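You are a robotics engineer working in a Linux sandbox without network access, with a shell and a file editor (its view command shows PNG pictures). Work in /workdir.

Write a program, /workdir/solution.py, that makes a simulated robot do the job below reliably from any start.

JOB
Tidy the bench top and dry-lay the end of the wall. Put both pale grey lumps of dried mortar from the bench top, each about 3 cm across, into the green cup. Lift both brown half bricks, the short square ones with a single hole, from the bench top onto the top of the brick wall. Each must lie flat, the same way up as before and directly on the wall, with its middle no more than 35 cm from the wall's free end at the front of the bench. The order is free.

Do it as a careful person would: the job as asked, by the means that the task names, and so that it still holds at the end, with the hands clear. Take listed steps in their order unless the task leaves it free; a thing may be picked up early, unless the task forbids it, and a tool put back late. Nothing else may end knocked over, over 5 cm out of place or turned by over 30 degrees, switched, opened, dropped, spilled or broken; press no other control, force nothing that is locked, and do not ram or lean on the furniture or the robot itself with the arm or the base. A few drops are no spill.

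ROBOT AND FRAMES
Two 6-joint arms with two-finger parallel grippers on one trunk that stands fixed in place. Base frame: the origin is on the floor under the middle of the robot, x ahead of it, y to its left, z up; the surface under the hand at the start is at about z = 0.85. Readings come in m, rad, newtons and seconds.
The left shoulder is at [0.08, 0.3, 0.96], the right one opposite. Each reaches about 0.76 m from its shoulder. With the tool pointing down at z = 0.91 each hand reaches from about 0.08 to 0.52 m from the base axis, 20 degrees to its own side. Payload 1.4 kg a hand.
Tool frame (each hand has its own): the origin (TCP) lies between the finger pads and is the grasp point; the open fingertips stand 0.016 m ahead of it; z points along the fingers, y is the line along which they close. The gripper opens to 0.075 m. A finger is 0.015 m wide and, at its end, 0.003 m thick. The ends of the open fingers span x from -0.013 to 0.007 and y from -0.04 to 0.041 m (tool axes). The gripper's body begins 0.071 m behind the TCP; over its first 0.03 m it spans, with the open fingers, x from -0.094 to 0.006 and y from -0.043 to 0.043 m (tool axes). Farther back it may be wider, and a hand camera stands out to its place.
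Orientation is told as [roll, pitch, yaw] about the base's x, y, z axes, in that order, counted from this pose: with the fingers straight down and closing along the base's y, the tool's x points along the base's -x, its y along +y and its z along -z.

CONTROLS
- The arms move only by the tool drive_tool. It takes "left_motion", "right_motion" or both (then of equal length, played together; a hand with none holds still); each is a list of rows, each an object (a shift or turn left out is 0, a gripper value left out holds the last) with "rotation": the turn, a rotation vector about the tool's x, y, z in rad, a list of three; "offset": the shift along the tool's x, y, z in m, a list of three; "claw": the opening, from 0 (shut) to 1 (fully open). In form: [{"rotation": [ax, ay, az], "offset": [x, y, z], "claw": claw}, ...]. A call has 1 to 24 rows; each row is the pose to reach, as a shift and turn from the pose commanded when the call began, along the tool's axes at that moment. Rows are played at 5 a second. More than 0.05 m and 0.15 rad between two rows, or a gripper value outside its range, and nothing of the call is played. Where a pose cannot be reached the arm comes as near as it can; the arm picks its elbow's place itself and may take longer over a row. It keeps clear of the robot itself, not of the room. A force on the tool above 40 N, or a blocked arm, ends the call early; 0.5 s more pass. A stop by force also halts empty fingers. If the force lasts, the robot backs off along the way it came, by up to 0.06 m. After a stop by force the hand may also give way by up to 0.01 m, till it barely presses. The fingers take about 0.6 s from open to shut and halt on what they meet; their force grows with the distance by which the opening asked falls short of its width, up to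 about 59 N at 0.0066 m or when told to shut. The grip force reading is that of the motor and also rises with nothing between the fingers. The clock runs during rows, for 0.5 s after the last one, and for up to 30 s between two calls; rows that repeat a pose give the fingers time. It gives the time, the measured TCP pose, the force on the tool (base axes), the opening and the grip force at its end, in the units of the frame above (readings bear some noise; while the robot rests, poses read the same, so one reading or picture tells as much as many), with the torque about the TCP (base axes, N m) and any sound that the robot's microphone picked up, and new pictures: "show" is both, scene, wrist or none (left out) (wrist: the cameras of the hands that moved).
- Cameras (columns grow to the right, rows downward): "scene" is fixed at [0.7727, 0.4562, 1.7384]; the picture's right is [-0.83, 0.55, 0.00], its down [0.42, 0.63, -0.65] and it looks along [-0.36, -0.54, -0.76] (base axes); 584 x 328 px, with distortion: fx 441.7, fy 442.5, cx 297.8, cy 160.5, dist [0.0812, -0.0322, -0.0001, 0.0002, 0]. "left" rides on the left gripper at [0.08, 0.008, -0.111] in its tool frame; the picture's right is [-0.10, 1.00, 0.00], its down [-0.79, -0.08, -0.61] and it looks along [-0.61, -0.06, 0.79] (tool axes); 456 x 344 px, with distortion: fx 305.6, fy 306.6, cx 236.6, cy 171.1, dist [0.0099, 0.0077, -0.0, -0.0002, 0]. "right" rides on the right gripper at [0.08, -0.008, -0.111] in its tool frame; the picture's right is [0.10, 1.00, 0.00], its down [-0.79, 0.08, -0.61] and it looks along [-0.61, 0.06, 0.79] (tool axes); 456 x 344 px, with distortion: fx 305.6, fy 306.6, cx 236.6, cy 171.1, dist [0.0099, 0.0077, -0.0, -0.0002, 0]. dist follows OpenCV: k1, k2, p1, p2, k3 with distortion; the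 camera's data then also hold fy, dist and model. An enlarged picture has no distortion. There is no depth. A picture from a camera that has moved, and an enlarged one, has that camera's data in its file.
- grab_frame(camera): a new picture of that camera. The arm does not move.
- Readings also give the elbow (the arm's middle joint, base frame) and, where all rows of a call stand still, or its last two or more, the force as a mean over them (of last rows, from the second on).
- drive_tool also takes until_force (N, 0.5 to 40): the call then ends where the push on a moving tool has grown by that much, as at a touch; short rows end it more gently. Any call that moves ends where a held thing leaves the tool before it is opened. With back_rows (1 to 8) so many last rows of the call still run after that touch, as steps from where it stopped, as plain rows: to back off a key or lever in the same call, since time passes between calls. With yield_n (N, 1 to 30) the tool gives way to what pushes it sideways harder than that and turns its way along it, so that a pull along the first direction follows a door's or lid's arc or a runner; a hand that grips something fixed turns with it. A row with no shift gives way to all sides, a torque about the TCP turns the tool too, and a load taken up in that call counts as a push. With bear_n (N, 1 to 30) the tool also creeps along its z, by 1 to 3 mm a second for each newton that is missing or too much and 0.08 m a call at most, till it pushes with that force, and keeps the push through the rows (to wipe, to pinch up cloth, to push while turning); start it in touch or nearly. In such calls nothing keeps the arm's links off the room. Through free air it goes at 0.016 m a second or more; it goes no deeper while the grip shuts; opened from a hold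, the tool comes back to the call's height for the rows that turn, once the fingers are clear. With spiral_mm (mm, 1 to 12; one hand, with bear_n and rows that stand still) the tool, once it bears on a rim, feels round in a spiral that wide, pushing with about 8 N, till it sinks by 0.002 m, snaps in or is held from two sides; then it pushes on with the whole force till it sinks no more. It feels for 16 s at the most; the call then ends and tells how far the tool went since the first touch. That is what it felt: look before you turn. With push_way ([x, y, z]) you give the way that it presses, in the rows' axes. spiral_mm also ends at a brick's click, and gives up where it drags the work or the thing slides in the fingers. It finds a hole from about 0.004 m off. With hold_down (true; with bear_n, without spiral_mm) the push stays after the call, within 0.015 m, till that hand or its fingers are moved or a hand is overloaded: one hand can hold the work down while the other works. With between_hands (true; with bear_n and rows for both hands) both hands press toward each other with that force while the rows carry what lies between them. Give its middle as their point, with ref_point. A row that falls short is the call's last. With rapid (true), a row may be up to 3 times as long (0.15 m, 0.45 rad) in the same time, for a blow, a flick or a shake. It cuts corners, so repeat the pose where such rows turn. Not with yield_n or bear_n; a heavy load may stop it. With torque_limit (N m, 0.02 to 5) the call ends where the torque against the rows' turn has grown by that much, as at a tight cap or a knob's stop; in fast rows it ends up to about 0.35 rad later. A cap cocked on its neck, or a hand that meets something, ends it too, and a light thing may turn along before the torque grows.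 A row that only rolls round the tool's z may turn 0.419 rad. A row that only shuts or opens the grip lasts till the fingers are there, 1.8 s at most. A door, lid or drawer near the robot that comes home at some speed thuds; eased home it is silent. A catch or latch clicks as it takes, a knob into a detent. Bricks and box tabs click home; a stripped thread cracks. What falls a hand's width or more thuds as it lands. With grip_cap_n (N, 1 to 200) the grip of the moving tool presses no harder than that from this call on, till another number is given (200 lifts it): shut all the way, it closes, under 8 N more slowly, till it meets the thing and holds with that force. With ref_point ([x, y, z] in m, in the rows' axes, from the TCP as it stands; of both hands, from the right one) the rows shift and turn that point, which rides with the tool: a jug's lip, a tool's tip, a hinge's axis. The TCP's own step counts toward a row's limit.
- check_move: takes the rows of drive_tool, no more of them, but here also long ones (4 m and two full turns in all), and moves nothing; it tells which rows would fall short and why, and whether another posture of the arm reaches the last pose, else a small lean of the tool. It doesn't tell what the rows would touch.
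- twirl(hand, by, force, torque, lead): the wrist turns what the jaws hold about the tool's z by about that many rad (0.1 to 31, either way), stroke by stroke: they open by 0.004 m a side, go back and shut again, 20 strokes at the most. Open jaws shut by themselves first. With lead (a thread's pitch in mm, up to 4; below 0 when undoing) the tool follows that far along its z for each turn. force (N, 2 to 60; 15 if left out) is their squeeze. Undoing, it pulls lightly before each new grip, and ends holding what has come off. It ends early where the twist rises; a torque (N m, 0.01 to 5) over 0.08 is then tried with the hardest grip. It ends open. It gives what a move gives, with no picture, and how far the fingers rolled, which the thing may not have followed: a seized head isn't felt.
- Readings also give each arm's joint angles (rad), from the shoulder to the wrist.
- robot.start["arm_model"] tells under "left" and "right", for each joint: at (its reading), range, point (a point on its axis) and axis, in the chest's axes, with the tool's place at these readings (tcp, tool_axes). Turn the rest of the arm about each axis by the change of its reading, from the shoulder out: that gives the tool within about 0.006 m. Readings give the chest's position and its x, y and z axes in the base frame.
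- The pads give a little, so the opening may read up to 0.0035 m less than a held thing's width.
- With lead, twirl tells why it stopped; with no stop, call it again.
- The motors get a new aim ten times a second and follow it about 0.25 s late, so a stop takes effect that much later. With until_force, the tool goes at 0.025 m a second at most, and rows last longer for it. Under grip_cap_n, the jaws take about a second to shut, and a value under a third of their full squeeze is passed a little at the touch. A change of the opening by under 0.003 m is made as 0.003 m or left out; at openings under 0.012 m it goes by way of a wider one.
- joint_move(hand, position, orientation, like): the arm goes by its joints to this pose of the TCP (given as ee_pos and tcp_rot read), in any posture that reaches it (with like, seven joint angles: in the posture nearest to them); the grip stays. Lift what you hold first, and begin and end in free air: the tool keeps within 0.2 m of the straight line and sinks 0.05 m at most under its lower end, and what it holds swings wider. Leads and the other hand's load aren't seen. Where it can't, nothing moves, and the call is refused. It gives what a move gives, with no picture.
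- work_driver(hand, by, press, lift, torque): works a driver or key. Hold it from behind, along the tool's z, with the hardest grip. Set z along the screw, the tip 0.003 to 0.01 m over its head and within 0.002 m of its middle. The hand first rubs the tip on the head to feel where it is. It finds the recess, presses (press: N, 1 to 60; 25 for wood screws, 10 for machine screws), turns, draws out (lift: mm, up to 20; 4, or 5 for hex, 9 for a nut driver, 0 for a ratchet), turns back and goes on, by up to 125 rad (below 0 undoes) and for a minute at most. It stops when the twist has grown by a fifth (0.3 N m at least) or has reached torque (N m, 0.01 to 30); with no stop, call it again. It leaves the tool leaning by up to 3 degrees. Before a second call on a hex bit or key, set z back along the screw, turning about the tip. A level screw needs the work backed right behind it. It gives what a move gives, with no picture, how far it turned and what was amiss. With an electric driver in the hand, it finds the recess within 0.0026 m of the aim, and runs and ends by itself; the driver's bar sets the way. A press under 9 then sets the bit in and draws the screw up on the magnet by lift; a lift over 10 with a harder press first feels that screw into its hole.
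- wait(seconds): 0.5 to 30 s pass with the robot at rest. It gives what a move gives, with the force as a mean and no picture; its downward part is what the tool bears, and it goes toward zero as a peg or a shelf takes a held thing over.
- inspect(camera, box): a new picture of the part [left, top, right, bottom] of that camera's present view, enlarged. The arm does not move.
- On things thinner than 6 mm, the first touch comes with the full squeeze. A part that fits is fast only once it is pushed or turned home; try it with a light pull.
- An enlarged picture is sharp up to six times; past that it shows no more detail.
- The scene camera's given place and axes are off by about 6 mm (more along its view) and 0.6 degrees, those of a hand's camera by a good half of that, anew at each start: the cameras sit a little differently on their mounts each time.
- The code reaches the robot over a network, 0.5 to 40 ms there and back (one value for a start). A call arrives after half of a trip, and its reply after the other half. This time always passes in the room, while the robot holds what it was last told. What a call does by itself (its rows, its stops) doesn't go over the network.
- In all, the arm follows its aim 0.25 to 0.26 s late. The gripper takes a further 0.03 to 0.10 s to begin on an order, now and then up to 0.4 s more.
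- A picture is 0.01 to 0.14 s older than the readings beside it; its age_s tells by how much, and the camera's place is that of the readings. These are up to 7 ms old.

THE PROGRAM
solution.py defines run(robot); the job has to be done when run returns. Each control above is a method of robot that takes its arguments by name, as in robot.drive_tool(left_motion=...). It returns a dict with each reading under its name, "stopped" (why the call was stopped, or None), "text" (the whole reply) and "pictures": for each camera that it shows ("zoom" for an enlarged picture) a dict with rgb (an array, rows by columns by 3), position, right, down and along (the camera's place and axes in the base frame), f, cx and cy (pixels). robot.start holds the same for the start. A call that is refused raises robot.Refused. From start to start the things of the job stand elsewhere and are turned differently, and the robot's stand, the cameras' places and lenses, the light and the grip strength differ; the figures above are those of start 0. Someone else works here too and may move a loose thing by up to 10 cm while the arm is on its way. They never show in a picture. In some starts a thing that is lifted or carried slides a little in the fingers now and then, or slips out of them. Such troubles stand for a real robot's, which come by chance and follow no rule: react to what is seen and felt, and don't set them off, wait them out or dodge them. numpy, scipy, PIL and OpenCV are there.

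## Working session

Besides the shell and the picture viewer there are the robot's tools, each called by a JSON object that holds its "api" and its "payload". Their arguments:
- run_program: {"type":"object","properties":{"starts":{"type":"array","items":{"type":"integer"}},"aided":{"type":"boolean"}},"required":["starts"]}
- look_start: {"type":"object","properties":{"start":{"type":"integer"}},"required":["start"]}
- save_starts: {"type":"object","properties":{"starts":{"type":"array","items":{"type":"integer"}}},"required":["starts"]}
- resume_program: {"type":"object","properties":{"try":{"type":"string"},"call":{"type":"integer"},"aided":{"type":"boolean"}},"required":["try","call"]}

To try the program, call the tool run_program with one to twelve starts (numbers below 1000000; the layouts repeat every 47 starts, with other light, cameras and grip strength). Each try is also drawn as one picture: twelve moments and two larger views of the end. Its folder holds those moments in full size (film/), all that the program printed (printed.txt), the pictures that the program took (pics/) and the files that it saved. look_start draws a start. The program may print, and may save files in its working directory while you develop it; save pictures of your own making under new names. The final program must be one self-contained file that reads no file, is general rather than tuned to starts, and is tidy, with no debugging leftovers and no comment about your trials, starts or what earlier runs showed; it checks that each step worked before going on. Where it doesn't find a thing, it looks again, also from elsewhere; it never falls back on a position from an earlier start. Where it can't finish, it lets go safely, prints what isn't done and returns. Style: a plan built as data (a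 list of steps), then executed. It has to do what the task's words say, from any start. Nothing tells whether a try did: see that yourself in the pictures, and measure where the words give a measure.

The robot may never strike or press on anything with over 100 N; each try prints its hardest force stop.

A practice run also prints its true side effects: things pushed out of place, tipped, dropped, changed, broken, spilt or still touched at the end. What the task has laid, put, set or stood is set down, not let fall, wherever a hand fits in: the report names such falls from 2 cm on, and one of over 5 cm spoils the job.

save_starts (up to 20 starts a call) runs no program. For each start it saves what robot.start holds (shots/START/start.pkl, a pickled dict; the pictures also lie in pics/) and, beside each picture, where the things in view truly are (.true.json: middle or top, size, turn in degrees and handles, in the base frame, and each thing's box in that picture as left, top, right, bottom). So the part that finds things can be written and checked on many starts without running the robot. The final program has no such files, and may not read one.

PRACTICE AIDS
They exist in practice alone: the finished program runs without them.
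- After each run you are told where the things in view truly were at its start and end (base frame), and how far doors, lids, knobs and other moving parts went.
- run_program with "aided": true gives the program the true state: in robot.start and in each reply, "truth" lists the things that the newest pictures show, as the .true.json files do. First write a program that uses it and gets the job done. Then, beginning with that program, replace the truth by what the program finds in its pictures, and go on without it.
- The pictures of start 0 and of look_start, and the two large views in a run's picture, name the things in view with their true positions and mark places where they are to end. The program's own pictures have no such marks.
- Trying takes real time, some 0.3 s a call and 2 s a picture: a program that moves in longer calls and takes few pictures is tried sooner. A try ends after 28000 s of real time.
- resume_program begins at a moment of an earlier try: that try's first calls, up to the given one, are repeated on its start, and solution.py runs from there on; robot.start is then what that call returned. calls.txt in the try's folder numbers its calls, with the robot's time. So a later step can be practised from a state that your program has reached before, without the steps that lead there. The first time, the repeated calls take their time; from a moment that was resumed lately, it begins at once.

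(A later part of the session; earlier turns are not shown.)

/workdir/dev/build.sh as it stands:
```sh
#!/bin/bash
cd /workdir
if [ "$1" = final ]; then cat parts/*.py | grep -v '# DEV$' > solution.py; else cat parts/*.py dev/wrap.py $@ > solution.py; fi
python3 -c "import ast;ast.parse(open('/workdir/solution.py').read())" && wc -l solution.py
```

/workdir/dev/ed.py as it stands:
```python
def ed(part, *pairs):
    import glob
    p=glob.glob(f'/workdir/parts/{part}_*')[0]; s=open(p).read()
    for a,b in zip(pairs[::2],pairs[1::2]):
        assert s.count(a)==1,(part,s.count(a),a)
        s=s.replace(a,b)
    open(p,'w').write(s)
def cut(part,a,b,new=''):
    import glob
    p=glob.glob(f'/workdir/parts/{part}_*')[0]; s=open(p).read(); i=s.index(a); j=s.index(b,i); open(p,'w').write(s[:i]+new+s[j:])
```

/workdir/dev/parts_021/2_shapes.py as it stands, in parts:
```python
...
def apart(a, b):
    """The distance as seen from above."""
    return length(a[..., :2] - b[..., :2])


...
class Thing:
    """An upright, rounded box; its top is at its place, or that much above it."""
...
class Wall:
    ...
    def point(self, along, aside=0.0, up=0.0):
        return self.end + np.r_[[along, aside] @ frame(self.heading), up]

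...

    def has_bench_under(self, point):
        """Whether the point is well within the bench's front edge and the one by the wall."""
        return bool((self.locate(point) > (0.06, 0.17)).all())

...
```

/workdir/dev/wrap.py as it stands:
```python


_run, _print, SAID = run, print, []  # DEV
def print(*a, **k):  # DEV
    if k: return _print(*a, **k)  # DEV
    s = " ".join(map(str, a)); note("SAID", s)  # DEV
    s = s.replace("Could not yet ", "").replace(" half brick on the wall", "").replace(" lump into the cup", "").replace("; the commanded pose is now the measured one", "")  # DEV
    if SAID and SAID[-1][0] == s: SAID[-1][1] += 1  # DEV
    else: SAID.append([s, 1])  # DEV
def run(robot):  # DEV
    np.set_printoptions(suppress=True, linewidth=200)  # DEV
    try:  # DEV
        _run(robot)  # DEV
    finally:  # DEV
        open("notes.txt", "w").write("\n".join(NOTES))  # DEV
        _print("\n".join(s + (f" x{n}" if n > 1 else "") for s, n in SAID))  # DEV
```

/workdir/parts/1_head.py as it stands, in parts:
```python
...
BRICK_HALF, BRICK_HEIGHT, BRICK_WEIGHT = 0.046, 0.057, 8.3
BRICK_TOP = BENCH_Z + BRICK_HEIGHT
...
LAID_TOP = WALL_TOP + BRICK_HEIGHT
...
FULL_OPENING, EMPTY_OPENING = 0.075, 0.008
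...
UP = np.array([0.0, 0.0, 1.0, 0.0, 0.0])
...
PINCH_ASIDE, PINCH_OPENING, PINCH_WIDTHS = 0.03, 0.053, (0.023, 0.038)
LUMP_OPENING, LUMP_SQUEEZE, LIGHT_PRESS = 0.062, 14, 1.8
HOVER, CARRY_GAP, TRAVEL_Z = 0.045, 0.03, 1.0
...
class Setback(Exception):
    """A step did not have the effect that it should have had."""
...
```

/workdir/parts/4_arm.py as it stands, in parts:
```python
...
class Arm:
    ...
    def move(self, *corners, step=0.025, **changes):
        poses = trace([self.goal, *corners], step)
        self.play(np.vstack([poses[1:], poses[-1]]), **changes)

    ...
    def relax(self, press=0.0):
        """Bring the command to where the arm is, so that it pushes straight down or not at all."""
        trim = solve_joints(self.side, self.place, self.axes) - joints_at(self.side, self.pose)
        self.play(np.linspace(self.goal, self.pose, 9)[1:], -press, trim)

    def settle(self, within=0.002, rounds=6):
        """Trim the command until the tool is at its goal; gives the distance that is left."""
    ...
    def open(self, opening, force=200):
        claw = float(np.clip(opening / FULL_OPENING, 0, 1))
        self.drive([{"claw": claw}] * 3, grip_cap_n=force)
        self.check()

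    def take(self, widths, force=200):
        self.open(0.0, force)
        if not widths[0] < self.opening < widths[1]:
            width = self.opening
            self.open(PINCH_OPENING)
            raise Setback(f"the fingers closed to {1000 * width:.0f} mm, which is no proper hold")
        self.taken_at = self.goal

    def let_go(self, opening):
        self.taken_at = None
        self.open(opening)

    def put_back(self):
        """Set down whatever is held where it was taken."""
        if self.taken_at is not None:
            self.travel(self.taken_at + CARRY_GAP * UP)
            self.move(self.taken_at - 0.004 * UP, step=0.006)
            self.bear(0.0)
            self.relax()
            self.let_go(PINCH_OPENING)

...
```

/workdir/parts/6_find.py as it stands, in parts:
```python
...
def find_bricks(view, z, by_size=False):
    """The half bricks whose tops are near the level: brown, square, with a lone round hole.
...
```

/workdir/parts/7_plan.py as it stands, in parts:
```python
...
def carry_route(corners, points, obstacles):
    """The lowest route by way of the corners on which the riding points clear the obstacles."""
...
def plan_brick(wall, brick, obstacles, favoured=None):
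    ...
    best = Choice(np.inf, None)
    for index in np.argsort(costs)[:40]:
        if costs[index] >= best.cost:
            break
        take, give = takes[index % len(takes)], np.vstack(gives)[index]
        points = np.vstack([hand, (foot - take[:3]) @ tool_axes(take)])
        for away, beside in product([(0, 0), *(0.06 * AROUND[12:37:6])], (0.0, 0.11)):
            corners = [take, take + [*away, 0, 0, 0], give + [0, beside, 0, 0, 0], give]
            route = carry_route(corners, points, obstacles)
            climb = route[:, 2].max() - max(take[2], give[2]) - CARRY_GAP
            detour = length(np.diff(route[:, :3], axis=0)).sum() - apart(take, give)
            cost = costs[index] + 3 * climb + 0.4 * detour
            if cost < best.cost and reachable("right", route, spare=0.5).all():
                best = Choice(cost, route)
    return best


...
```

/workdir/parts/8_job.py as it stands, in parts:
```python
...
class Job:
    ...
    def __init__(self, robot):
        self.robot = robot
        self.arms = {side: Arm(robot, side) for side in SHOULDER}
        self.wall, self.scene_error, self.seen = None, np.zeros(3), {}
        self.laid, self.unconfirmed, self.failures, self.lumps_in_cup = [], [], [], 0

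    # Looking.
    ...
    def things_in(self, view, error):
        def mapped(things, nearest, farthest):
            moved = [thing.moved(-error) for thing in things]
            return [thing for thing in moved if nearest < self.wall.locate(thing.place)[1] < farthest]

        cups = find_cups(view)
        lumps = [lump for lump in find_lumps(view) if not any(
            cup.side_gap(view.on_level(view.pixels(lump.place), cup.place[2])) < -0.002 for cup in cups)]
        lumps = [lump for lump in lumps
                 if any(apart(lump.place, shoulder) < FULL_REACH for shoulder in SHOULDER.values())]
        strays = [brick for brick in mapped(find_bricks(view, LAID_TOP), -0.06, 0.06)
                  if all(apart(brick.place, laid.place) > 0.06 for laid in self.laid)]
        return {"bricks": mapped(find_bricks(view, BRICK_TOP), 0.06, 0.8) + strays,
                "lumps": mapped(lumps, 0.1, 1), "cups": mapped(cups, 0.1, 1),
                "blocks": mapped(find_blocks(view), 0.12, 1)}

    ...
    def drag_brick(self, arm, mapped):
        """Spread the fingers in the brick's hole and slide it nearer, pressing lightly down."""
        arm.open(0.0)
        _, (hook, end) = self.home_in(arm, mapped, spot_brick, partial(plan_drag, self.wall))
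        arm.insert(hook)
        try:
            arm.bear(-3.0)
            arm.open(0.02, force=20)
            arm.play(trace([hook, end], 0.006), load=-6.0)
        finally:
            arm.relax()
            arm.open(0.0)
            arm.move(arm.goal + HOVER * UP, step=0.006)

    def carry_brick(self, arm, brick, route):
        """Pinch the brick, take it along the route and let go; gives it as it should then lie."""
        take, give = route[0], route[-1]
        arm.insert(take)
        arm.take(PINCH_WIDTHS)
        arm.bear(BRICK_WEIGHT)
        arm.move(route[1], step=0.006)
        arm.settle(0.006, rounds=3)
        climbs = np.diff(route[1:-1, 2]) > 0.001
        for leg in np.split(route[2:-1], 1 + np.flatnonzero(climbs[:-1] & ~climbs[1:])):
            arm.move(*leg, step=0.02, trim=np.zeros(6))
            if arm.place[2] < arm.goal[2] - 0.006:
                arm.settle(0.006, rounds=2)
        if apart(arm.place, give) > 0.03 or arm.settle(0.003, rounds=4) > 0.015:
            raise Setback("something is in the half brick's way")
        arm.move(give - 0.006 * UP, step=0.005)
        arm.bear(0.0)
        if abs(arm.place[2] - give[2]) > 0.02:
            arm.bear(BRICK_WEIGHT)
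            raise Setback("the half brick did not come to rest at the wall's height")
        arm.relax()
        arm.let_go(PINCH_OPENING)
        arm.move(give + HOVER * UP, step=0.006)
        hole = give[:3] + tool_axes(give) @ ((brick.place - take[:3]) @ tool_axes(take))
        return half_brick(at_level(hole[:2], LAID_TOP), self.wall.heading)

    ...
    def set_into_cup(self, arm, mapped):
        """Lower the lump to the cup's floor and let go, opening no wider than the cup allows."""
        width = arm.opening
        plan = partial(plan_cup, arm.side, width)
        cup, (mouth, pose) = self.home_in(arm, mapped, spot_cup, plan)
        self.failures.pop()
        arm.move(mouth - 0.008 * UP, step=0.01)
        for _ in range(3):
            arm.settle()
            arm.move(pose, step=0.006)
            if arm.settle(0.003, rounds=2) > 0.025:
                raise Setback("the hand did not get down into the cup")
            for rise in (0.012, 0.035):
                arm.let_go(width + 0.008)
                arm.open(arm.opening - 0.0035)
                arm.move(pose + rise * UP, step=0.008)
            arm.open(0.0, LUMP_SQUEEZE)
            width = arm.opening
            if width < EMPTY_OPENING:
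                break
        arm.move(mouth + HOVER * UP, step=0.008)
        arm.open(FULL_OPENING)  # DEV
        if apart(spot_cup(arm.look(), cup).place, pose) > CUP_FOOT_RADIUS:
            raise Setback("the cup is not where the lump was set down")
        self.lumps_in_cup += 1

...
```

```bash
cd /workdir && cat > dev/rel.py <<'E'
import re,glob,sys
import numpy as np
pat=re.compile(r'\s+right (\d+) goal \[(.*?)\] miss \[(.*?)\] w (\S+) F \[(.*?)\]')
out=[]
for f in sorted(sum([glob.glob(f'runs/{r}_*/notes.txt') for r in sys.argv[1:]],[])):
    rows=[]
    for l in open(f):
        m=pat.match(l)
        if m: rows.append((int(m[1]),np.array(m[2].split(),float),np.array(m[3].split(),float),float(m[4]),np.array(m[5].split(','),float)))
    for a,b,c in zip(rows,rows[1:],rows[2:]):
        if .023<a[3]<.038 and b[3]>.04 and b[1][1]<-.33 and c[1][2]-b[1][2]>.02:
            out.append((round(c[1][4],2),b[3],int(c[2][2]),int(c[2][4]),c[4][2]))
out=np.array(out); print(len(out)); print(np.percentile(out,[0,5,50,95,100],axis=0).round(4))
E
python3 dev/rel.py 018 019 020 021 022 023 024 025 026; cat dev/p4.py | head -50
```

```text
117
[[  0.2      0.0469 -10.     -24.      -6.1   ]
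 [  0.4      0.0527  -8.     -14.      -4.14  ]
 [  0.45     0.0529   0.       3.      -2.4   ]
 [  0.75     0.053    6.4     24.      -0.6   ]
 [  0.9      0.053   16.      39.       1.7   ]]
exec(open('/workdir/dev/p1.py').read().split("if __name__")[0])
from multiprocessing import Pool
def sim(n):
    s=n%30; rng=np.random.default_rng(n); W,B,L,C,K=world(s); laid=[]; W=replace(W,end=W.end+[rng.normal(0,.007),0,0])
    i=rng.integers(2)
    for _ in range(200):
        m=B[i].moved(np.r_[rng.uniform(.05,.1)*unit(rng.uniform(0,6.3)),0])
        if min(x.side_gap(brick_foot(m)).min() for x in [B[1-i]]+L+C+K)>0.008 and W.locate(m.place)[1]>.15 and W.locate(m.place)[0]>.04 and apart(m.place,SHOULDER['right'])<.68: B[i]=m; break
    dz=rng.normal(.003,.005); B=[b.moved([0,0,dz]) for b in B]; out=f'{n} s{s} {[b.place.round(3).tolist() for b in B]}'
    d=lambda p:'NONE' if p.route is None else f"c{p.cost:.2f} l{p.route[0,4]:.2f} s{W.locate(p.route[-1])[0]:.2f}"
    worst=0
    for it in range(8):
        if not B: break
        ob=lambda b:[x for x in B+[y.moved([0,0,dz]) for y in L+C+K+laid+W.obstacles()] if x is not b]; plan=partial(plan_brick,W)
        done=False
        for b in sorted(B,key=lambda b:(plan(b,ob(b)).cost,b.place[0])):
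            p=plan(b,ob(b)); g=plan_drag(W,b,ob(b)).route
            if g is not None and p.cost>AWKWARD and (p.cost==np.inf or plan(b.moved((g[1]-g[0])[:3]),ob(b)).cost<=p.cost-0.1):
                B.remove(b); B.append(b.moved((g[1]-g[0])[:3]*0.85)); out+=f' | DRAG'; done=True; break
            if p.cost>.5 and L: L=[]; out+=' | LUMPS'; done=True; break
            if p.route is not None:
                out+=' | '+d(p); B.remove(b); worst=max(worst,p.cost); laid.append(min(W.free_slots(laid),key=lambda q:apart(q.place,p.route[-1]))); done=True; break
        if not done: break
    return (9 if B else worst),out
if __name__=='__main__':
    O=Pool(8).map(sim,range(600)); print(np.histogram([o[0] for o in O],[0,.3,.5,1,8,10])[0])
    for o in sorted(O)[::-1][:14]: print(round(o[0],2),o[1])
```

```bash
cd /workdir/dev && python3 - <<'E'
from ed import *
ed(2,'''    def has_bench_under(self, point):''','''    def with_gap(self):
        """The wall together with the gap beside it, which a load should cross without a halt."""
        return Thing(self.point(0.5), self.heading, (0.6, 0.105))

    def has_bench_under(self, point):''')
ed(7,'''route = carry_route(corners, points, obstacles)''','''route = carry_route(corners, points, [*obstacles, wall.with_gap()])''')
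ed(4,'''    def put_back(self):''','''    def withdraw(self, opening):
        """Let go of a brick and rise from it; wriggle free if its weight is felt to come along."""
        self.relax()
        self.let_go(opening)
        seat = self.goal
        for wriggle in np.outer([0.0, 0.15, -0.3], [0, 0, 0, 1, 0]):
            self.move(seat + wriggle + 0.01 * UP, seat + HOVER * UP, step=0.006)
            if self.reading[self.side + "_wrist_force"][2] > -0.9 * BRICK_WEIGHT:
                return
        raise Setback("the half brick seems to hang on the fingers")

    def put_back(self):''')
ed(8,'''        arm.open(0.0)
        _, (hook, end)''','''        arm.open(HOOK_OPENING)
        _, (hook, end)''',
'''            arm.relax()
            arm.open(0.0)
            arm.move(arm.goal + HOVER * UP, step=0.006)
''','''            arm.withdraw(0.0)
''',
'''        arm.relax()
        arm.let_go(PINCH_OPENING)
        arm.move(give + HOVER * UP, step=0.006)
''','''        arm.withdraw(PINCH_OPENING)
        self.bricks_astray -= 1
''',
'''        arm.take(PINCH_WIDTHS)
''','''        arm.take(PINCH_WIDTHS)
        self.bricks_astray += 1
''',
'''        self.laid, self.unconfirmed, self.failures, self.lumps_in_cup = [], [], [], 0
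''','''        self.laid, self.unconfirmed, self.failures = [], [], []
        self.bricks_astray, self.lumps_in_cup = 0, 0
''',
'''        strays = [brick for brick in mapped(find_bricks(view, LAID_TOP), -0.06, 0.06)
                  if all(apart(brick.place, laid.place) > 0.06 for laid in self.laid)]
        return {"bricks": mapped(find_bricks(view, BRICK_TOP), 0.06, 0.8) + strays,
                "lumps": mapped(lumps, 0.1, 1), "cups": mapped(cups, 0.1, 1),
''','''        bricks = mapped(find_bricks(view, BRICK_TOP), 0.06, 0.8)
        if self.bricks_astray and len(bricks + self.laid + self.unconfirmed) < 2:
            bricks += [brick for brick in mapped(find_bricks(view, LAID_TOP), -0.06, 0.06)
                       if all(apart(brick.place, laid.place) > 0.06 for laid in self.laid)]
        return {"bricks": bricks, "lumps": mapped(lumps, 0.1, 1), "cups": mapped(cups, 0.1, 1),
''',
'''        arm.open(FULL_OPENING)  # DEV
''','''        arm.settle(0.006, rounds=3)
        arm.open(LUMP_OPENING)
''')
ed(1,'''LUMP_OPENING, LUMP_SQUEEZE, LIGHT_PRESS = 0.062, 14, 1.8''','''HOOK_OPENING, LUMP_OPENING, LUMP_SQUEEZE, LIGHT_PRESS = 0.007, 0.062, 14, 1.8''')
E
cd /workdir && dev/build.sh && time python3 dev/p4.py
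```

```text
1432 solution.py
[597   3   0   0   0]
0.48 7 s7 [[0.611, -0.158, 0.908], [0.551, 0.103, 0.908]] | c0.12 l0.70 s0.17 | c0.48 l0.85 s0.05
0.48 397 s7 [[0.611, -0.158, 0.908], [0.547, 0.103, 0.908]] | c0.12 l0.70 s0.17 | c0.48 l0.85 s0.05
0.31 534 s24 [[0.624, -0.24, 0.913], [0.586, 0.003, 0.913]] | c0.31 l0.80 s0.17 | c0.14 l0.75 s0.05
0.27 77 s17 [[0.586, -0.257, 0.906], [0.704, -0.119, 0.906]] | c0.09 l0.55 s0.17 | DRAG | c0.27 l0.65 s0.05
0.25 285 s15 [[0.622, -0.223, 0.906], [0.6, -0.111, 0.906]] | c0.25 l0.70 s0.17 | c0.11 l0.60 s0.05
0.21 236 s26 [[0.593, -0.149, 0.902], [0.556, -0.019, 0.902]] | c0.21 l0.75 s0.17 | c0.13 l0.65 s0.05
0.21 416 s26 [[0.593, -0.149, 0.91], [0.561, -0.013, 0.91]] | c0.12 l0.70 s0.17 | c0.21 l0.75 s0.05
0.21 453 s3 [[0.539, -0.148, 0.906], [0.523, 0.058, 0.906]] | c0.10 l0.60 s0.17 | c0.21 l0.75 s0.05
0.21 205 s25 [[0.655, -0.196, 0.906], [0.692, -0.074, 0.906]] | c0.13 l0.70 s0.17 | DRAG | c0.21 l0.75 s0.05
0.2 85 s25 [[0.655, -0.196, 0.905], [0.572, -0.094, 0.905]] | c0.20 l0.75 s0.17 | c0.14 l0.70 s0.05
0.2 176 s26 [[0.593, -0.149, 0.907], [0.68, -0.048, 0.907]] | c0.20 l0.70 s0.17 | DRAG | c0.14 l0.75 s0.05
0.2 596 s26 [[0.593, -0.149, 0.912], [0.579, -0.028, 0.912]] | c0.20 l0.70 s0.17 | DRAG | c0.05 l0.45 s0.05
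0.2 116 s26 [[0.593, -0.149, 0.912], [0.552, -0.022, 0.912]] | c0.20 l0.70 s0.17 | c0.14 l0.75 s0.05
0.19 465 s15 [[0.453, -0.21, 0.905], [0.6, -0.111, 0.905]] | c0.04 l0.40 s0.17 | c0.19 l0.70 s0.05
real	2m44.848s
user	5m17.814s
sys	0m0.367s
```

{"api": "run_program", "payload": {"starts": [62,65,19,55,67,68,69,70,71,72,73,74]}}

```text
start 62: the program ran to its end; ended at 346 s after 262 calls; force stops 0; side effects: none; picture: runs/027_start62/film.png
truly, at the start (base frame, m): mortar dropping middle [0.445, 0.097, 0.86], turned -145.0 degrees; mixing cup middle [0.61, 0.204, 0.893], turned 54.0 degrees; mortar dropping middle [0.596, 0.032, 0.858], turned 75.0 degrees; half brick middle [0.528, -0.251, 0.878], turned 93.0 degrees; brick wall top top [0.55, -0.441, 0.894], turned -90.0 degrees; half brick middle [0.6, -0.111, 0.878], turned -108.0 degrees; mortared block middle [0.781, 0.285, 0.887], turned -88.0 degrees
truly, at the end (base frame, m): mortar dropping middle [0.63, 0.198, 0.864], turned 154.0 degrees; mixing cup middle [0.61, 0.204, 0.893], turned 54.0 degrees; mortar dropping middle [0.597, 0.221, 0.862], turned 3.0 degrees; half brick middle [0.536, -0.437, 0.922], turned 89.0 degrees; half brick middle [0.413, -0.437, 0.922], turned -90.0 degrees
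truly, parts that move: emergency stop slides from 0 (shut) to 8 (open) mm: 0 at the start, 0 to 0 on the way, 0 at the end; agitator switch turns from -40 (shut) to 40 (open) degrees: -40 at the start, -40 to -40 on the way, -40 at the end
lay the other: stopped in row 7 (right hand): the held thing left the tool
lay the other: stopped in row 8 (right hand): the held thing left the tool
The job is done.

start 65: the program ran to its end; ended at 321 s after 232 calls; force stops 0; side effects: none; picture: runs/027_start65/film.png
truly, at the start (base frame, m): mortar dropping middle [0.445, 0.082, 0.86], turned 36.0 degrees; mixing cup middle [0.454, 0.263, 0.893], turned -117.0 degrees; mortar dropping middle [0.523, 0.03, 0.858], turned -17.0 degrees; half brick middle [0.451, -0.242, 0.878], turned 74.0 degrees; brick wall top top [0.5, -0.441, 0.894], turned -90.0 degrees; half brick middle [0.468, -0.075, 0.878], turned -95.0 degrees; mortared block middle [0.699, 0.285, 0.887], turned -88.0 degrees
truly, at the end (base frame, m): mortar dropping middle [0.45, 0.265, 0.864], turned 12.0 degrees; mixing cup middle [0.45, 0.263, 0.893], turned -123.0 degrees; mortar dropping middle [0.475, 0.249, 0.861], turned 98.0 degrees; half brick middle [0.49, -0.443, 0.922], turned 91.0 degrees; half brick middle [0.372, -0.443, 0.922], turned -89.0 degrees
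lay the other: the hand's camera does not show the half brick
lay the other: stopped in row 11 (right hand): the held thing left the tool
The job is done.

start 19: the program ran to its end; ended at 264 s after 198 calls; force stops 0; side effects: none; picture: runs/027_start19/film.png
truly, at the start (base frame, m): mortar dropping middle [0.449, -0.006, 0.86], turned 86.0 degrees; mixing cup middle [0.511, 0.281, 0.893], turned 102.0 degrees; mortar dropping middle [0.492, 0.14, 0.858], turned -88.0 degrees; half brick middle [0.505, -0.197, 0.878], turned -74.0 degrees; brick wall top top [0.5, -0.391, 0.894], turned -90.0 degrees; half brick middle [0.553, -0.037, 0.878], turned 27.0 degrees; mortared block middle [0.718, 0.335, 0.887], turned -88.0 degrees; concrete block middle [0.718, 0.08, 0.878], turned -87.0 degrees
truly, at the end (base frame, m): mortar dropping middle [0.514, 0.284, 0.864], turned 164.0 degrees; mixing cup middle [0.511, 0.28, 0.893], turned 101.0 degrees; mortar dropping middle [0.481, 0.276, 0.864], turned -136.0 degrees; half brick middle [0.487, -0.388, 0.922], turned -91.0 degrees; half brick middle [0.364, -0.388, 0.922], turned -1.0 degrees
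lay one: it is no longer where it was mapped
The job is done.

start 55: the program ran to its end; ended at 360 s after 253 calls; force stops 0; side effects: none; picture: runs/027_start55/film.png
truly, at the start (base frame, m): mortar dropping middle [0.54, -0.04, 0.86], turned -80.0 degrees; mixing cup middle [0.588, 0.268, 0.893], turned 70.0 degrees; mortar dropping middle [0.636, 0.073, 0.858], turned -178.0 degrees; half brick middle [0.556, -0.212, 0.878], turned 116.0 degrees; brick wall top top [0.65, -0.391, 0.894], turned -90.0 degrees; half brick middle [0.708, -0.101, 0.878], turned 149.0 degrees; mortared block middle [0.743, 0.335, 0.887], turned -88.0 degrees; concrete block middle [0.743, 0.08, 0.878], turned -87.0 degrees
truly, at the end (base frame, m): mortar dropping middle [0.595, 0.268, 0.864], turned -39.0 degrees; mixing cup middle [0.588, 0.268, 0.893], turned 70.0 degrees; mortar dropping middle [0.618, 0.269, 0.868], turned -158.0 degrees; half brick middle [0.643, -0.389, 0.922], turned 90.0 degrees; half brick middle [0.523, -0.388, 0.922], turned 90.0 degrees
The job is done.

start 67: the program ran to its end; ended at 285 s after 198 calls; force stops 0; side effects: none; picture: runs/027_start67/film.png
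truly, at the start (base frame, m): mortar dropping middle [0.451, -0.015, 0.86], turned 89.0 degrees; mixing cup middle [0.416, 0.175, 0.893], turned 98.0 degrees; mortar dropping middle [0.586, 0.096, 0.858], turned -41.0 degrees; half brick middle [0.572, -0.202, 0.878], turned -141.0 degrees; brick wall top top [0.55, -0.391, 0.894], turned -90.0 degrees; half brick middle [0.582, -0.058, 0.878], turned -111.0 degrees; mortared block middle [0.715, 0.293, 0.887], turned -88.0 degrees; face brick middle [0.715, 0.548, 0.878], turned -94.0 degrees; concrete block middle [0.715, 0.038, 0.878], turned -87.0 degrees
truly, at the end (base frame, m): mortar dropping middle [0.417, 0.175, 0.864], turned 120.0 degrees; mixing cup middle [0.418, 0.175, 0.893], turned 96.0 degrees; mortar dropping middle [0.444, 0.186, 0.862], turned -106.0 degrees; half brick middle [0.531, -0.391, 0.922], turned 178.0 degrees; brick wall top top [0.55, -0.391, 0.894], turned -90.0 degrees; half brick middle [0.411, -0.387, 0.922], turned -180.0 degrees
The job is done.

start 68: the program ran to its end; ended at 265 s after 190 calls; force stops 0; side effects: none; picture: runs/027_start68/film.png
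truly, at the start (base frame, m): mortar dropping middle [0.383, 0.043, 0.86], turned -65.0 degrees; mixing cup middle [0.474, 0.247, 0.893], turned -74.0 degrees; mortar dropping middle [0.432, 0.095, 0.858], turned 148.0 degrees; half brick middle [0.526, -0.195, 0.878], turned -56.0 degrees; brick wall top top [0.5, -0.391, 0.894], turned -90.0 degrees; half brick middle [0.513, -0.046, 0.878], turned 99.0 degrees; mortared block middle [0.665, 0.301, 0.887], turned -88.0 degrees; concrete block middle [0.665, 0.046, 0.878], turned -87.0 degrees; face brick middle [0.665, 0.556, 0.878], turned -94.0 degrees
truly, at the end (base frame, m): mortar dropping middle [0.474, 0.246, 0.864], turned -36.0 degrees; mixing cup middle [0.474, 0.247, 0.893], turned -74.0 degrees; half brick middle [0.505, -0.4, 0.922], turned -91.0 degrees; half brick middle [0.386, -0.397, 0.922], turned 90.0 degrees
lay the other: the hand's camera does not show the half brick
The job is done.

start 69: the program ran to its end; ended at 278 s after 198 calls; force stops 0; side effects: none; picture: runs/027_start69/film.png
truly, at the start (base frame, m): mortar dropping middle [0.399, -0.06, 0.86], turned -178.0 degrees; mixing cup middle [0.485, 0.31, 0.893], turned 7.0 degrees; mortar dropping middle [0.527, 0.178, 0.858], turned -94.0 degrees; half brick middle [0.509, -0.275, 0.878], turned 95.0 degrees; brick wall top top [0.5, -0.441, 0.894], turned -90.0 degrees; half brick middle [0.558, -0.046, 0.878], turned 142.0 degrees; mortared block middle [0.694, 0.285, 0.887], turned -88.0 degrees; concrete block middle [0.694, 0.03, 0.878], turned -87.0 degrees
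truly, at the end (base frame, m): mortar dropping middle [0.482, 0.308, 0.864], turned -173.0 degrees; mixing cup middle [0.485, 0.31, 0.893], turned 7.0 degrees; mortar dropping middle [0.485, 0.328, 0.868], turned -79.0 degrees; half brick middle [0.493, -0.435, 0.922], turned 94.0 degrees; half brick middle [0.368, -0.437, 0.922], turned 93.0 degrees
truly, parts that move: emergency stop slides from 0 (shut) to 8 (open) mm: 0 at the start, 0 to 0 on the way, 0 at the end
lay one: it is no longer where it was mapped
The job is done.

start 70: the program ran to its end; ended at 285 s after 210 calls; force stops 0; side effects: none; picture: runs/027_start70/film.png
truly, at the start (base frame, m): mortar dropping middle [0.459, 0.014, 0.86], turned 158.0 degrees; mixing cup middle [0.431, 0.261, 0.893], turned -102.0 degrees; mortar dropping middle [0.478, 0.078, 0.858], turned -95.0 degrees; half brick middle [0.405, -0.266, 0.878], turned -118.0 degrees; brick wall top top [0.55, -0.441, 0.894], turned -90.0 degrees; half brick middle [0.468, -0.094, 0.878], turned -158.0 degrees; mortared block middle [0.65, 0.285, 0.887], turned -88.0 degrees; face brick middle [0.65, 0.54, 0.878], turned -94.0 degrees; concrete block middle [0.65, 0.03, 0.878], turned -87.0 degrees; jointing iron middle [0.76, 0.607, 0.864], turned 88.0 degrees; brick trowel middle [0.861, 0.066, 0.883], turned -22.0 degrees
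truly, at the end (base frame, m): mortar dropping middle [0.43, 0.257, 0.864], turned -158.0 degrees; mixing cup middle [0.434, 0.259, 0.893], turned -97.0 degrees; mortar dropping middle [0.437, 0.261, 0.879], turned -25.0 degrees; half brick middle [0.551, -0.445, 0.922], turned -89.0 degrees; half brick middle [0.433, -0.443, 0.922], turned -178.0 degrees
lay one: it is no longer where it was mapped
The job is done.

start 71: the program ran to its end; ended at 303 s after 216 calls; force stops 0; side effects: none; picture: runs/027_start71/film.png
truly, at the start (base frame, m): mortar dropping middle [0.543, 0.129, 0.86], turned -94.0 degrees; mixing cup middle [0.567, 0.261, 0.893], turned -3.0 degrees; mortar dropping middle [0.483, 0.179, 0.858], turned -10.0 degrees; half brick middle [0.57, -0.227, 0.878], turned -161.0 degrees; brick wall top top [0.65, -0.391, 0.894], turned -90.0 degrees; half brick middle [0.586, 0.003, 0.878], turned 121.0 degrees; mortared block middle [0.73, 0.335, 0.887], turned -88.0 degrees; concrete block middle [0.73, 0.08, 0.878], turned -87.0 degrees; face brick middle [0.73, 0.59, 0.878], turned -94.0 degrees
truly, at the end (base frame, m): mortar dropping middle [0.568, 0.26, 0.864], turned -47.0 degrees; mixing cup middle [0.561, 0.26, 0.893], turned -12.0 degrees; mortar dropping middle [0.546, 0.236, 0.861], turned -28.0 degrees; half brick middle [0.635, -0.384, 0.922], turned -178.0 degrees; brick wall top top [0.65, -0.391, 0.894], turned -90.0 degrees; half brick middle [0.508, -0.386, 0.922], turned 93.0 degrees
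The job is done.

start 72: the program ran to its end; ended at 405 s after 283 calls; force stops 0; side effects: none; picture: runs/027_start72/film.png
truly, at the start (base frame, m): mortar dropping middle [0.487, -0.068, 0.86], turned 22.0 degrees; mixing cup middle [0.552, 0.325, 0.893], turned -92.0 degrees; mortar dropping middle [0.576, 0.106, 0.858], turned -108.0 degrees; half brick middle [0.655, -0.196, 0.878], turned -53.0 degrees; brick wall top top [0.65, -0.391, 0.894], turned -90.0 degrees; half brick middle [0.603, -0.041, 0.878], turned -107.0 degrees; mortared block middle [0.739, 0.335, 0.887], turned -88.0 degrees; concrete block middle [0.739, 0.08, 0.878], turned -87.0 degrees; face brick middle [0.739, 0.59, 0.878], turned -94.0 degrees
truly, at the end (base frame, m): mortar dropping middle [0.561, 0.327, 0.864], turned 29.0 degrees; mixing cup middle [0.552, 0.325, 0.893], turned -92.0 degrees; mortar dropping middle [0.577, 0.311, 0.865], turned -150.0 degrees; half brick middle [0.514, -0.391, 0.922], turned -89.0 degrees; half brick middle [0.633, -0.392, 0.922], turned -89.0 degrees
lay one: the hand's camera does not show the half brick
The job is done.

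start 73: the program ran to its end; ended at 305 s after 219 calls; force stops 0; side effects: none; picture: runs/027_start73/film.png
truly, at the start (base frame, m): mortar dropping middle [0.471, 0.005, 0.86], turned -87.0 degrees; mixing cup middle [0.509, 0.228, 0.893], turned 177.0 degrees; mortar dropping middle [0.581, 0.128, 0.858], turned 118.0 degrees; half brick middle [0.593, -0.149, 0.878], turned 73.0 degrees; brick wall top top [0.65, -0.391, 0.894], turned -90.0 degrees; half brick middle [0.613, 0.022, 0.878], turned 175.0 degrees; mortared block middle [0.733, 0.335, 0.887], turned -88.0 degrees
truly, at the end (base frame, m): mortar dropping middle [0.506, 0.23, 0.864], turned -39.0 degrees; mixing cup middle [0.509, 0.228, 0.893], turned 177.0 degrees; mortar dropping middle [0.485, 0.236, 0.865], turned 74.0 degrees; half brick middle [0.636, -0.394, 0.922], turned 90.0 degrees; half brick middle [0.508, -0.388, 0.922], turned -179.0 degrees
The job is done.

start 74: the program ran to its end; ended at 240 s after 168 calls; force stops 0; side effects: none; picture: runs/027_start74/film.png
truly, at the start (base frame, m): mortar dropping middle [0.389, -0.1, 0.86], turned 13.0 degrees; mixing cup middle [0.393, 0.137, 0.893], turned 69.0 degrees; mortar dropping middle [0.491, 0.069, 0.858], turned 158.0 degrees; half brick middle [0.517, -0.214, 0.878], turned -133.0 degrees; brick wall top top [0.5, -0.391, 0.894], turned -90.0 degrees; half brick middle [0.506, -0.049, 0.878], turned 5.0 degrees; face brick middle [0.665, 0.545, 0.878], turned -94.0 degrees; concrete block middle [0.665, 0.035, 0.878], turned -87.0 degrees
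truly, at the end (base frame, m): mortar dropping middle [0.393, 0.138, 0.864], turned -10.0 degrees; mixing cup middle [0.395, 0.136, 0.893], turned 66.0 degrees; mortar dropping middle [0.396, 0.133, 0.878], turned 142.0 degrees; half brick middle [0.48, -0.386, 0.922], turned -176.0 degrees; brick wall top top [0.5, -0.391, 0.894], turned -90.0 degrees; half brick middle [0.361, -0.387, 0.922], turned 4.0 degrees
The job is done.
```

```bash
cd /workdir && for s in 62 65; do echo "--- $s"; grep -n -B7 -A3 "!!!!! stopped" runs/027_start$s/notes.txt | cut -c1-210; done
```

```text
--- 62
76-    right 2 goal [ 0.6075 -0.0874  0.9001 -0.2967  0.75  ] miss [ 1.  1.  4. -2.  8.] w 0.0529 F [6.0, 2.9, 2.8]  
77-    right 2 goal [ 0.6075 -0.0874  0.9001 -0.2967  0.75  ] miss [ 2. -0.  1. -9.  6.] w 0.0528 F [-3.9, -1.8, 0.8]  
78-    right 3 goal [ 0.6075 -0.0874  0.9001 -0.2967  0.75  ] miss [ 2.  2.  1. -7.  4.] w 0.0305 F [-3.6, -0.6, 0.6]  
79-    right 8 goal [ 0.6075 -0.0874  0.9001 -0.2967  0.75  ] miss [ 2.  1.  5. -7. 18.] w 0.03 F [-11.5, -4.9, -6.7]  
80-    right 7 goal [ 0.6075 -0.0874  0.9301 -0.2967  0.75  ] miss [  1.   1.  -4. -15.  -5.] w 0.03 F [-4.0, -2.0, -8.7]  
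81-    right 18 goal [ 0.4672 -0.2336  0.9768 -0.1106  0.75  ] miss [ 113.  100.   -2. -301.  135.] w 0.0 F [-0.3, -0.8, -0.4] stopped in row 7 (right hand): the held thing left the tool; the commanded pose is 
82-SAID Could not yet lay the other half brick on the wall: stopped in row 7 (right hand): the held thing left the tool; the commanded pose is now the measured one
83:!!!!! stopped in row 7 (right hand): the held thing left the tool; the commanded pose is now the measured one
84-    right 19 goal [ 0.24 -0.28  1.    0.1   0.2 ] miss [-0.  1. -0.  1.  6.] w 0.0 F [-2.1, -0.3, -3.7]  
85-===== lay the other half brick on the wall
86-survey {'bricks': [[0.564, -0.132, 0.907]], 'lumps': [[0.593, 0.039, 0.859], [0.442, 0.104, 0.859]], 'cups': [[0.607, 0.213, 0.935]], 'blocks': [[0.782, 0.008, 0.907], [0.779, 0.062, 0.907], [0.775, 0.271, 0
--
106-    right 2 goal [ 0.5719 -0.1158  0.9018 -0.2793  0.55  ] miss [ 3.  2.  8. -9. 19.] w 0.0533 F [0.4, 0.5, 0.9]  
107-    right 2 goal [ 0.5719 -0.1158  0.9018 -0.2793  0.55  ] miss [ 1. -0. -1.  2.  0.] w 0.0533 F [-6.0, -2.4, -0.8]  
108-    right 3 goal [ 0.5719 -0.1158  0.9018 -0.2793  0.55  ] miss [ 1.  2. -1.  1.  3.] w 0.0305 F [-3.7, -0.8, 0.7]  
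109-    right 8 goal [ 0.5719 -0.1158  0.9018 -0.2793  0.55  ] miss [1. 1. 3. 2. 5.] w 0.03 F [-8.2, -1.7, -6.9]  
110-    right 7 goal [ 0.5719 -0.1158  0.9318 -0.2793  0.55  ] miss [  0.   1.  -4. -11.  -5.] w 0.03 F [-7.9, -3.4, -10.2]  
111-    right 15 goal [ 0.4632 -0.2324  0.9778 -0.1283  0.55  ] miss [  68.   54.  -13. -160.  123.] w 0.0 F [0.9, 0.6, 0.3] stopped in row 8 (right hand): the held thing left the tool; the commanded pose is no
112-SAID Could not yet lay the other half brick on the wall: stopped in row 8 (right hand): the held thing left the tool; the commanded pose is now the measured one
113:!!!!! stopped in row 8 (right hand): the held thing left the tool; the commanded pose is now the measured one
114-    right 17 goal [ 0.24 -0.28  1.    0.1   0.2 ] miss [ 3.  1.  0. -4. 13.] w 0.0 F [0.9, 1.1, 0.9]  
115-===== lay the other half brick on the wall
116-survey {'bricks': [[0.522, -0.169, 0.907]], 'lumps': [[0.593, 0.039, 0.859], [0.442, 0.104, 0.859]], 'cups': [[0.607, 0.213, 0.935]], 'blocks': [[0.782, 0.008, 0.907], [0.779, 0.062, 0.907], [0.774, 0.271, 
--- 65
85-    right 8 goal [ 0.4302 -0.0905  0.9042 -0.1571  0.4   ] miss [ 0. -1.  2. -9. -4.] w 0.053 F [-1.1, -0.7, 0.8]  
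86-    right 3 goal [ 0.4302 -0.0905  0.9042 -0.1571  0.4   ] miss [  0.  -0.   1. -19.  -7.] w 0.0304 F [-5.1, -3.2, 0.5]  
87-    right 8 goal [ 0.4302 -0.0905  0.9042 -0.1571  0.4   ] miss [  4.   2.   3. -24.   8.] w 0.0304 F [0.8, -1.0, -6.1]  
88-    right 7 goal [ 0.4302 -0.0905  0.9342 -0.1571  0.4   ] miss [  5.   3.  -5. -23.  -1.] w 0.0304 F [-1.7, -1.3, -10.6]  
89-    right 2 goal [ 0.4302 -0.0905  0.9342 -0.1571  0.4   ] miss [  0.   1.  -5.  -6. -14.] w 0.0304 F [4.0, 2.3, -10.0]  
90-    right 16 goal [ 0.3836 -0.2549  0.9781 -0.0377  0.4   ] miss [ 27.  40. -23. -40.  84.] w 0.0 F [-1.4, 1.1, 0.1] stopped in row 11 (right hand): the held thing left the tool; the commanded pose is now th
91-SAID Could not yet lay the other half brick on the wall: stopped in row 11 (right hand): the held thing left the tool; the commanded pose is now the measured one
92:!!!!! stopped in row 11 (right hand): the held thing left the tool; the commanded pose is now the measured one
93-    right 12 goal [ 0.24 -0.28  1.    0.1   0.2 ] miss [2. 1. 1. 5. 8.] w 0.0 F [-0.3, 0.2, 0.3]  
94-===== lay the other half brick on the wall
95-survey {'bricks': [[0.412, -0.211, 0.907]], 'lumps': [[0.528, 0.022, 0.859], [0.45, 0.074, 0.859]], 'cups': [[0.458, 0.256, 0.935]], 'blocks': [[0.706, 0.051, 0.907], [0.709, -0.004, 0.907], [0.7, 0.252, 0.9
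```

```bash
cd /workdir && grep -H "right .*held thing left\|left .*held thing left" runs/0{18,19,20,21,22,23,24,25,26,27}_*/notes.txt | grep -v '!!!!!\|SAID' | sed 's/; the commanded pose is now the measured one//; s/runs.//; s/.notes.txt://; s/the held thing left the tool//' | cut -c1-220
```

```text
018_start1    right 18 goal [ 0.4901 -0.41    0.969   0.0066  0.4   ] miss [ -6. 104.  30. 157. 122.] w 0.0 F [0.0, -0.5, -0.8] stopped in row 9 (right hand):  
018_start13    left 7 goal [ 0.5175 -0.0502  0.9106 -0.5511  0.55  ] miss [  3.  -1. -29.   5.   7.] w 0.0 F [-1.3, 2.3, -0.5] stopped in row 4 (left hand):  
018_start24    left 8 goal [ 0.4716  0.1918  0.9064 -0.2564  0.3   ] miss [ -1.   3. -29.  -1.  -7.] w 0.0 F [1.2, 0.2, 0.1] stopped in row 5 (left hand):  
018_start9    left 11 goal [ 0.5263  0.2371  1.     -0.1342  0.35  ] miss [-3. -1.  2. -2.  5.] w 0.0 F [0.4, -0.9, 0.4] stopped in row 10 (left hand):  
019_start12    left 3 goal [ 0.5575  0.0062  0.8579 -1.2378  0.65  ] miss [-1. -1. 12. 15. 22.] w 0.0 F [0.1, 0.0, 0.0] stopped in row 3 (left hand):  
019_start13    left 3 goal [ 0.5187 -0.0514  0.8516 -0.5514  0.55  ] miss [ 8. -8. 15.  8. 49.] w 0.0 F [0.9, -0.9, 0.5] stopped in row 3 (left hand):  
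019_start15    left 13 goal [ 0.56    0.2144  1.     -0.1696  0.5   ] miss [   3. -132.   -2.   78.  148.] w 0.0 F [0.2, 1.4, 0.3] stopped in row 6 (left hand):  
020_start0    left 5 goal [ 0.5139  0.1246  0.9691 -0.3687  0.3   ] miss [-4.  1.  2. -1. -3.] w 0.0 F [1.6, -1.1, 0.3] stopped in row 5 (left hand):  
020_start13    left 7 goal [ 0.5161 -0.0527  0.9104 -0.5534  0.55  ] miss [  3.  -1. -39.  -4.   3.] w 0.0 F [1.3, -1.2, 0.9] stopped in row 4 (left hand):  
021_start0    left 11 goal [ 0.4452  0.0073  0.9177 -0.0185  0.75  ] miss [ -0. -10.   5. -80.  16.] w 0.0 F [1.2, -2.4, 0.1] stopped in row 5 (left hand):  
021_start0    left 6 goal [ 0.4213  0.0154  0.9166 -0.2417  0.6   ] miss [ -1.   2.  -9.  -2. -17.] w 0.0069 F [-0.5, 1.2, -1.2] stopped in row 6 (left hand):  
021_start0    left 6 goal [ 0.4745 -0.1158  0.9185 -0.4352  0.75  ] miss [ -4.   3. -15.   1.  30.] w 0.0 F [-0.4, -0.2, -1.0] stopped in row 6 (left hand):  
021_start0    left 6 goal [ 0.4613 -0.1105  0.918  -0.4152  0.75  ] miss [ -2.   3. -24. -13. -36.] w 0.0 F [-0.1, 0.2, 0.3] stopped in row 5 (left hand):  
021_start1    left 6 goal [ 0.4462  0.039   0.9191 -0.5241  0.75  ] miss [ -4.   1. -25.  -5. -24.] w 0.0 F [0.4, 0.4, 0.2] stopped in row 4 (left hand):  
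021_start1    left 11 goal [ 0.4288  0.0413  0.9165 -0.3379  0.45  ] miss [-1. -1.  2.  5.  4.] w 0.0 F [-0.4, 0.6, 1.4] stopped in row 11 (left hand):  
021_start1    left 6 goal [0.4461 0.0896 0.9162 0.0346 0.75  ] miss [-10.   5. -30. -23. -34.] w 0.0 F [-0.5, 0.0, -0.2] stopped in row 4 (left hand):  
021_start10    left 6 goal [ 0.4032 -0.0348  0.919  -0.8958  0.75  ] miss [ -6.   2. -24.   6. -26.] w 0.0 F [-0.1, -1.8, -0.4] stopped in row 4 (left hand):  
021_start10    left 6 goal [ 0.4069 -0.0298  0.9184 -0.729   0.75  ] miss [ -5.   4. -18.  -2. -36.] w 0.0 F [-2.4, 1.5, -0.1] stopped in row 5 (left hand):  
021_start10    left 6 goal [ 0.4068 -0.0262  0.9183 -1.0207  0.75  ] miss [ -1.   6. -24.  16. -21.] w 0.0 F [0.3, 0.1, 0.6] stopped in row 4 (left hand):  
021_start14    left 6 goal [ 0.4531  0.0336  0.9207 -0.5424  0.6   ] miss [ -4.   1. -26.   0. -31.] w 0.0 F [-0.8, 0.9, 0.2] stopped in row 4 (left hand):  
021_start14    left 6 goal [ 0.4539  0.034   0.9212 -0.6099  0.6   ] miss [ -4.   3. -21.   4. -27.] w 0.0 F [-0.8, 0.7, 1.1] stopped in row 4 (left hand):  
021_start19    left 3 goal [ 0.5118  0.1526  0.8636 -0.278   0.339 ] miss [-3. -3.  0.  2. -6.] w 0.0 F [0.2, 0.3, -0.8] stopped in row 1 (left hand):  
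021_start19    left 6 goal [ 0.5301  0.1394  0.9046 -0.7027  0.75  ] miss [ -9.   4. -34.  17. -47.] w 0.0004 F [-0.5, -0.1, 0.0] stopped in row 4 (left hand):  
021_start19    left 6 goal [ 0.5345  0.1278  0.908  -0.4905  0.45  ] miss [ -5.   3. -25.   4.   2.] w 0.0 F [0.9, 0.2, -0.2] stopped in row 3 (left hand):  
021_start19    left 6 goal [ 0.5711  0.1291  0.9047 -0.1884  0.6   ] miss [ -8.   2. -29.  -6. -33.] w 0.0 F [-0.1, -0.1, 0.0] stopped in row 4 (left hand):  
021_start19    left 6 goal [ 0.4372  0.0084  0.9066 -0.595   0.6   ] miss [ -4.   3. -29.  -2. -24.] w 0.0 F [0.7, -0.2, -0.4] stopped in row 4 (left hand):  
021_start19    left 3 goal [ 0.4419 -0.0033  0.8582 -0.071   0.794 ] miss [ -2.   2.   0. -11.  -3.] w 0.0002 F [-1.7, 0.2, 2.0] stopped in row 3 (left hand):  
021_start19    left 6 goal [ 0.459  -0.0019  0.9031 -0.2185  0.75  ] miss [ -6.   2. -28. -18. -13.] w 0.0007 F [0.0, 0.1, -0.1] stopped in row 4 (left hand):  
021_start19    left 6 goal [ 0.4603 -0.008   0.9034  0.0579  0.75  ] miss [ -7.   4. -30. -28. -22.] w 0.0 F [1.4, -2.7, -1.0] stopped in row 4 (left hand):  
021_start19    left 6 goal [ 0.4441 -0.0114  0.9088  0.1303  0.45  ] miss [ -4.  -0. -26.  -4.  12.] w 0.0 F [-1.3, -0.4, -0.9] stopped in row 3 (left hand):  
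021_start19    left 6 goal [ 0.4419 -0.0027  0.9038 -0.7559  0.75  ] miss [ -9.   8. -40.  11. -53.] w 0.0 F [-0.8, -0.2, 0.4] stopped in row 3 (left hand):  
021_start21    left 6 goal [ 0.4329  0.1053  0.9102 -0.784   0.45  ] miss [ -7.   4. -32.  16. -40.] w 0.0008 F [0.0, -0.2, 1.4] stopped in row 4 (left hand):  
021_start21    left 3 goal [0.4373 0.0936 0.8625 0.002  0.771 ] miss [ 3. -2.  3.  1. 18.] w 0.0 F [-3.0, 3.3, -0.9] stopped in row 1 (left hand):  
021_start25    left 6 goal [ 0.5872  0.1087  0.9102 -0.9796  0.6   ] miss [-2.  5. -7. 15. -8.] w 0.0 F [-8.9, 1.9, -1.7] stopped in row 6 (left hand):  
021_start25    left 6 goal [ 0.6045  0.1101  0.9093 -0.5252  0.6   ] miss [ -7.   6. -40.   7.  -8.] w 0.0016 F [-4.9, 1.4, -0.2] stopped in row 3 (left hand):  
021_start25    left 6 goal [ 0.5717  0.1062  0.9103 -0.4224  0.45  ] miss [ -5.   2. -23.   2. -17.] w 0.0 F [0.6, 0.5, 0.5] stopped in row 4 (left hand):  
021_start25    left 6 goal [ 0.6134  0.0669  0.909  -0.4528  0.75  ] miss [ -6.   2. -27.   1.  -5.] w 0.0 F [-5.4, 2.1, -0.2] stopped in row 4 (left hand):  
021_start25    left 6 goal [ 0.4792 -0.0717  0.9095 -0.3417  0.75  ] miss [ -9.   6. -33. -16. -26.] w 0.0 F [1.2, -0.9, -0.8] stopped in row 4 (left hand):  
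021_start26    left 6 goal [ 0.4754  0.0015  0.9137 -0.0291  0.6   ] miss [ -6.   4. -35. -20. -33.] w 0.016 F [-2.0, 1.9, 5.6] stopped in row 4 (left hand):  
021_start3    left 6 goal [ 0.4263 -0.0886  0.922  -0.6169  0.6   ] miss [ -7.   9. -33.  -4. -24.] w 0.0243 F [0.5, -1.3, -0.7] stopped in row 3 (left hand):  
021_start60    left 6 goal [ 0.5835  0.0824  0.9087 -0.7205  0.6   ] miss [ -4.   3. -23.   9. -15.] w 0.0 F [-1.6, -0.1, 0.2] stopped in row 4 (left hand):  
021_start60    left 6 goal [ 0.5926  0.0707  0.9059 -0.6452  0.75  ] miss [ -9.   3. -36.   8. -38.] w 0.0 F [0.8, -0.1, 0.4] stopped in row 4 (left hand):  
021_start60    left 6 goal [ 0.5911  0.0704  0.9058 -0.7469  0.75  ] miss [-11.   3. -35.  12. -31.] w 0.0 F [0.5, -0.4, 0.7] stopped in row 4 (left hand):  
022_start10    left 3 goal [ 0.4548 -0.0343  0.8729 -0.276   0.765 ] miss [-4. -1. -0. -3. -8.] w 0.0 F [2.5, -0.7, 0.5] stopped in row 1 (left hand):  
022_start14    left 6 goal [ 0.3927  0.1203  0.9171 -1.1752  0.45  ] miss [-1. -0. -4.  4. -7.] w 0.0208 F [-2.0, -0.1, -1.5] stopped in row 6 (left hand):  
022_start19    left 6 goal [ 0.4869  0.144   0.908  -0.5225  0.45  ] miss [ -6.   3. -31.   6. -19.] w 0.0038 F [-1.3, 0.8, -1.3] stopped in row 4 (left hand):  
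022_start19    left 11 goal [0.4894 0.1353 0.905  0.0399 0.6   ] miss [-3.  4. 11. 14. 70.] w 0.0 F [0.1, 0.9, -0.4] stopped in row 4 (left hand):  
022_start19    left 3 goal [ 0.5409  0.1477  0.8629 -0.569   0.489 ] miss [-4. -0. -0.  5. -9.] w 0.0 F [0.0, -0.1, 0.2] stopped in row 3 (left hand):  
022_start19    left 6 goal [ 0.4476 -0.0061  0.908  -0.072   0.45  ] miss [ -4.   1. -20.  -7.  -5.] w 0.0 F [2.0, -1.8, 0.8] stopped in row 4 (left hand):  
022_start25    left 3 goal [ 0.4759 -0.0674  0.8645 -0.578   0.775 ] miss [-2.  1.  2. -1. -9.] w 0.0 F [-0.5, -0.1, -0.1] stopped in row 3 (left hand):  
023_start20    right 2 goal [ 0.5491 -0.1825  0.93    0.7156  0.4   ] miss [ 17.   6.  35.  31. 104.] w 0.0 F [0.3, 0.6, -0.9] stopped in row 2 (right hand):  
023_start47    right 7 goal [ 0.5295 -0.3212  0.9768  0.143   0.4   ] miss [ 12.   2.  31.   6. 104.] w 0.0 F [-0.4, 0.9, 0.7] stopped in row 7 (right hand):  
024_start19    left 19 goal [ 0.4436 -0.0008  0.8953 -0.663   0.312 ] miss [ 51. 190.  99. 681.  18.] w 0.0 F [1.0, -0.3, 0.8] stopped in row 5 (left hand):  
025_start50    right 7 goal [0.4895 0.0605 0.936  0.0349 0.65  ] miss [ 19.  14.  26. -82. 104.] w 0.0 F [1.1, 1.4, 0.9] stopped in row 6 (right hand):  
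025_start52    right 13 goal [ 0.4684 -0.2362  0.9761  0.6397  0.45  ] miss [  7.  20.  -3. 110. 105.] w 0.0 F [0.5, 0.7, 0.4] stopped in row 10 (right hand):  
026_start56    right 7 goal [0.5288 0.0131 0.9378 0.7505 0.6   ] miss [ 16.  15.  33.   6. 128.] w 0.0 F [0.5, -0.8, -0.3] stopped in row 7 (right hand):  
026_start62    right 9 goal [ 0.5183 -0.297   0.9754  0.0776  0.4   ] miss [10.  1. 15. -5. 64.] w 0.0 F [0.4, -0.5, -0.2] stopped in row 9 (right hand):  
027_start62    right 18 goal [ 0.4672 -0.2336  0.9768 -0.1106  0.75  ] miss [ 113.  100.   -2. -301.  135.] w 0.0 F [-0.3, -0.8, -0.4] stopped in row 7 (right hand):  
027_start62    right 15 goal [ 0.4632 -0.2324  0.9778 -0.1283  0.55  ] miss [  68.   54.  -13. -160.  123.] w 0.0 F [0.9, 0.6, 0.3] stopped in row 8 (right hand):  
027_start65    right 16 goal [ 0.3836 -0.2549  0.9781 -0.0377  0.4   ] miss [ 27.  40. -23. -40.  84.] w 0.0 F [-1.4, 1.1, 0.1] stopped in row 11 (right hand):  
```

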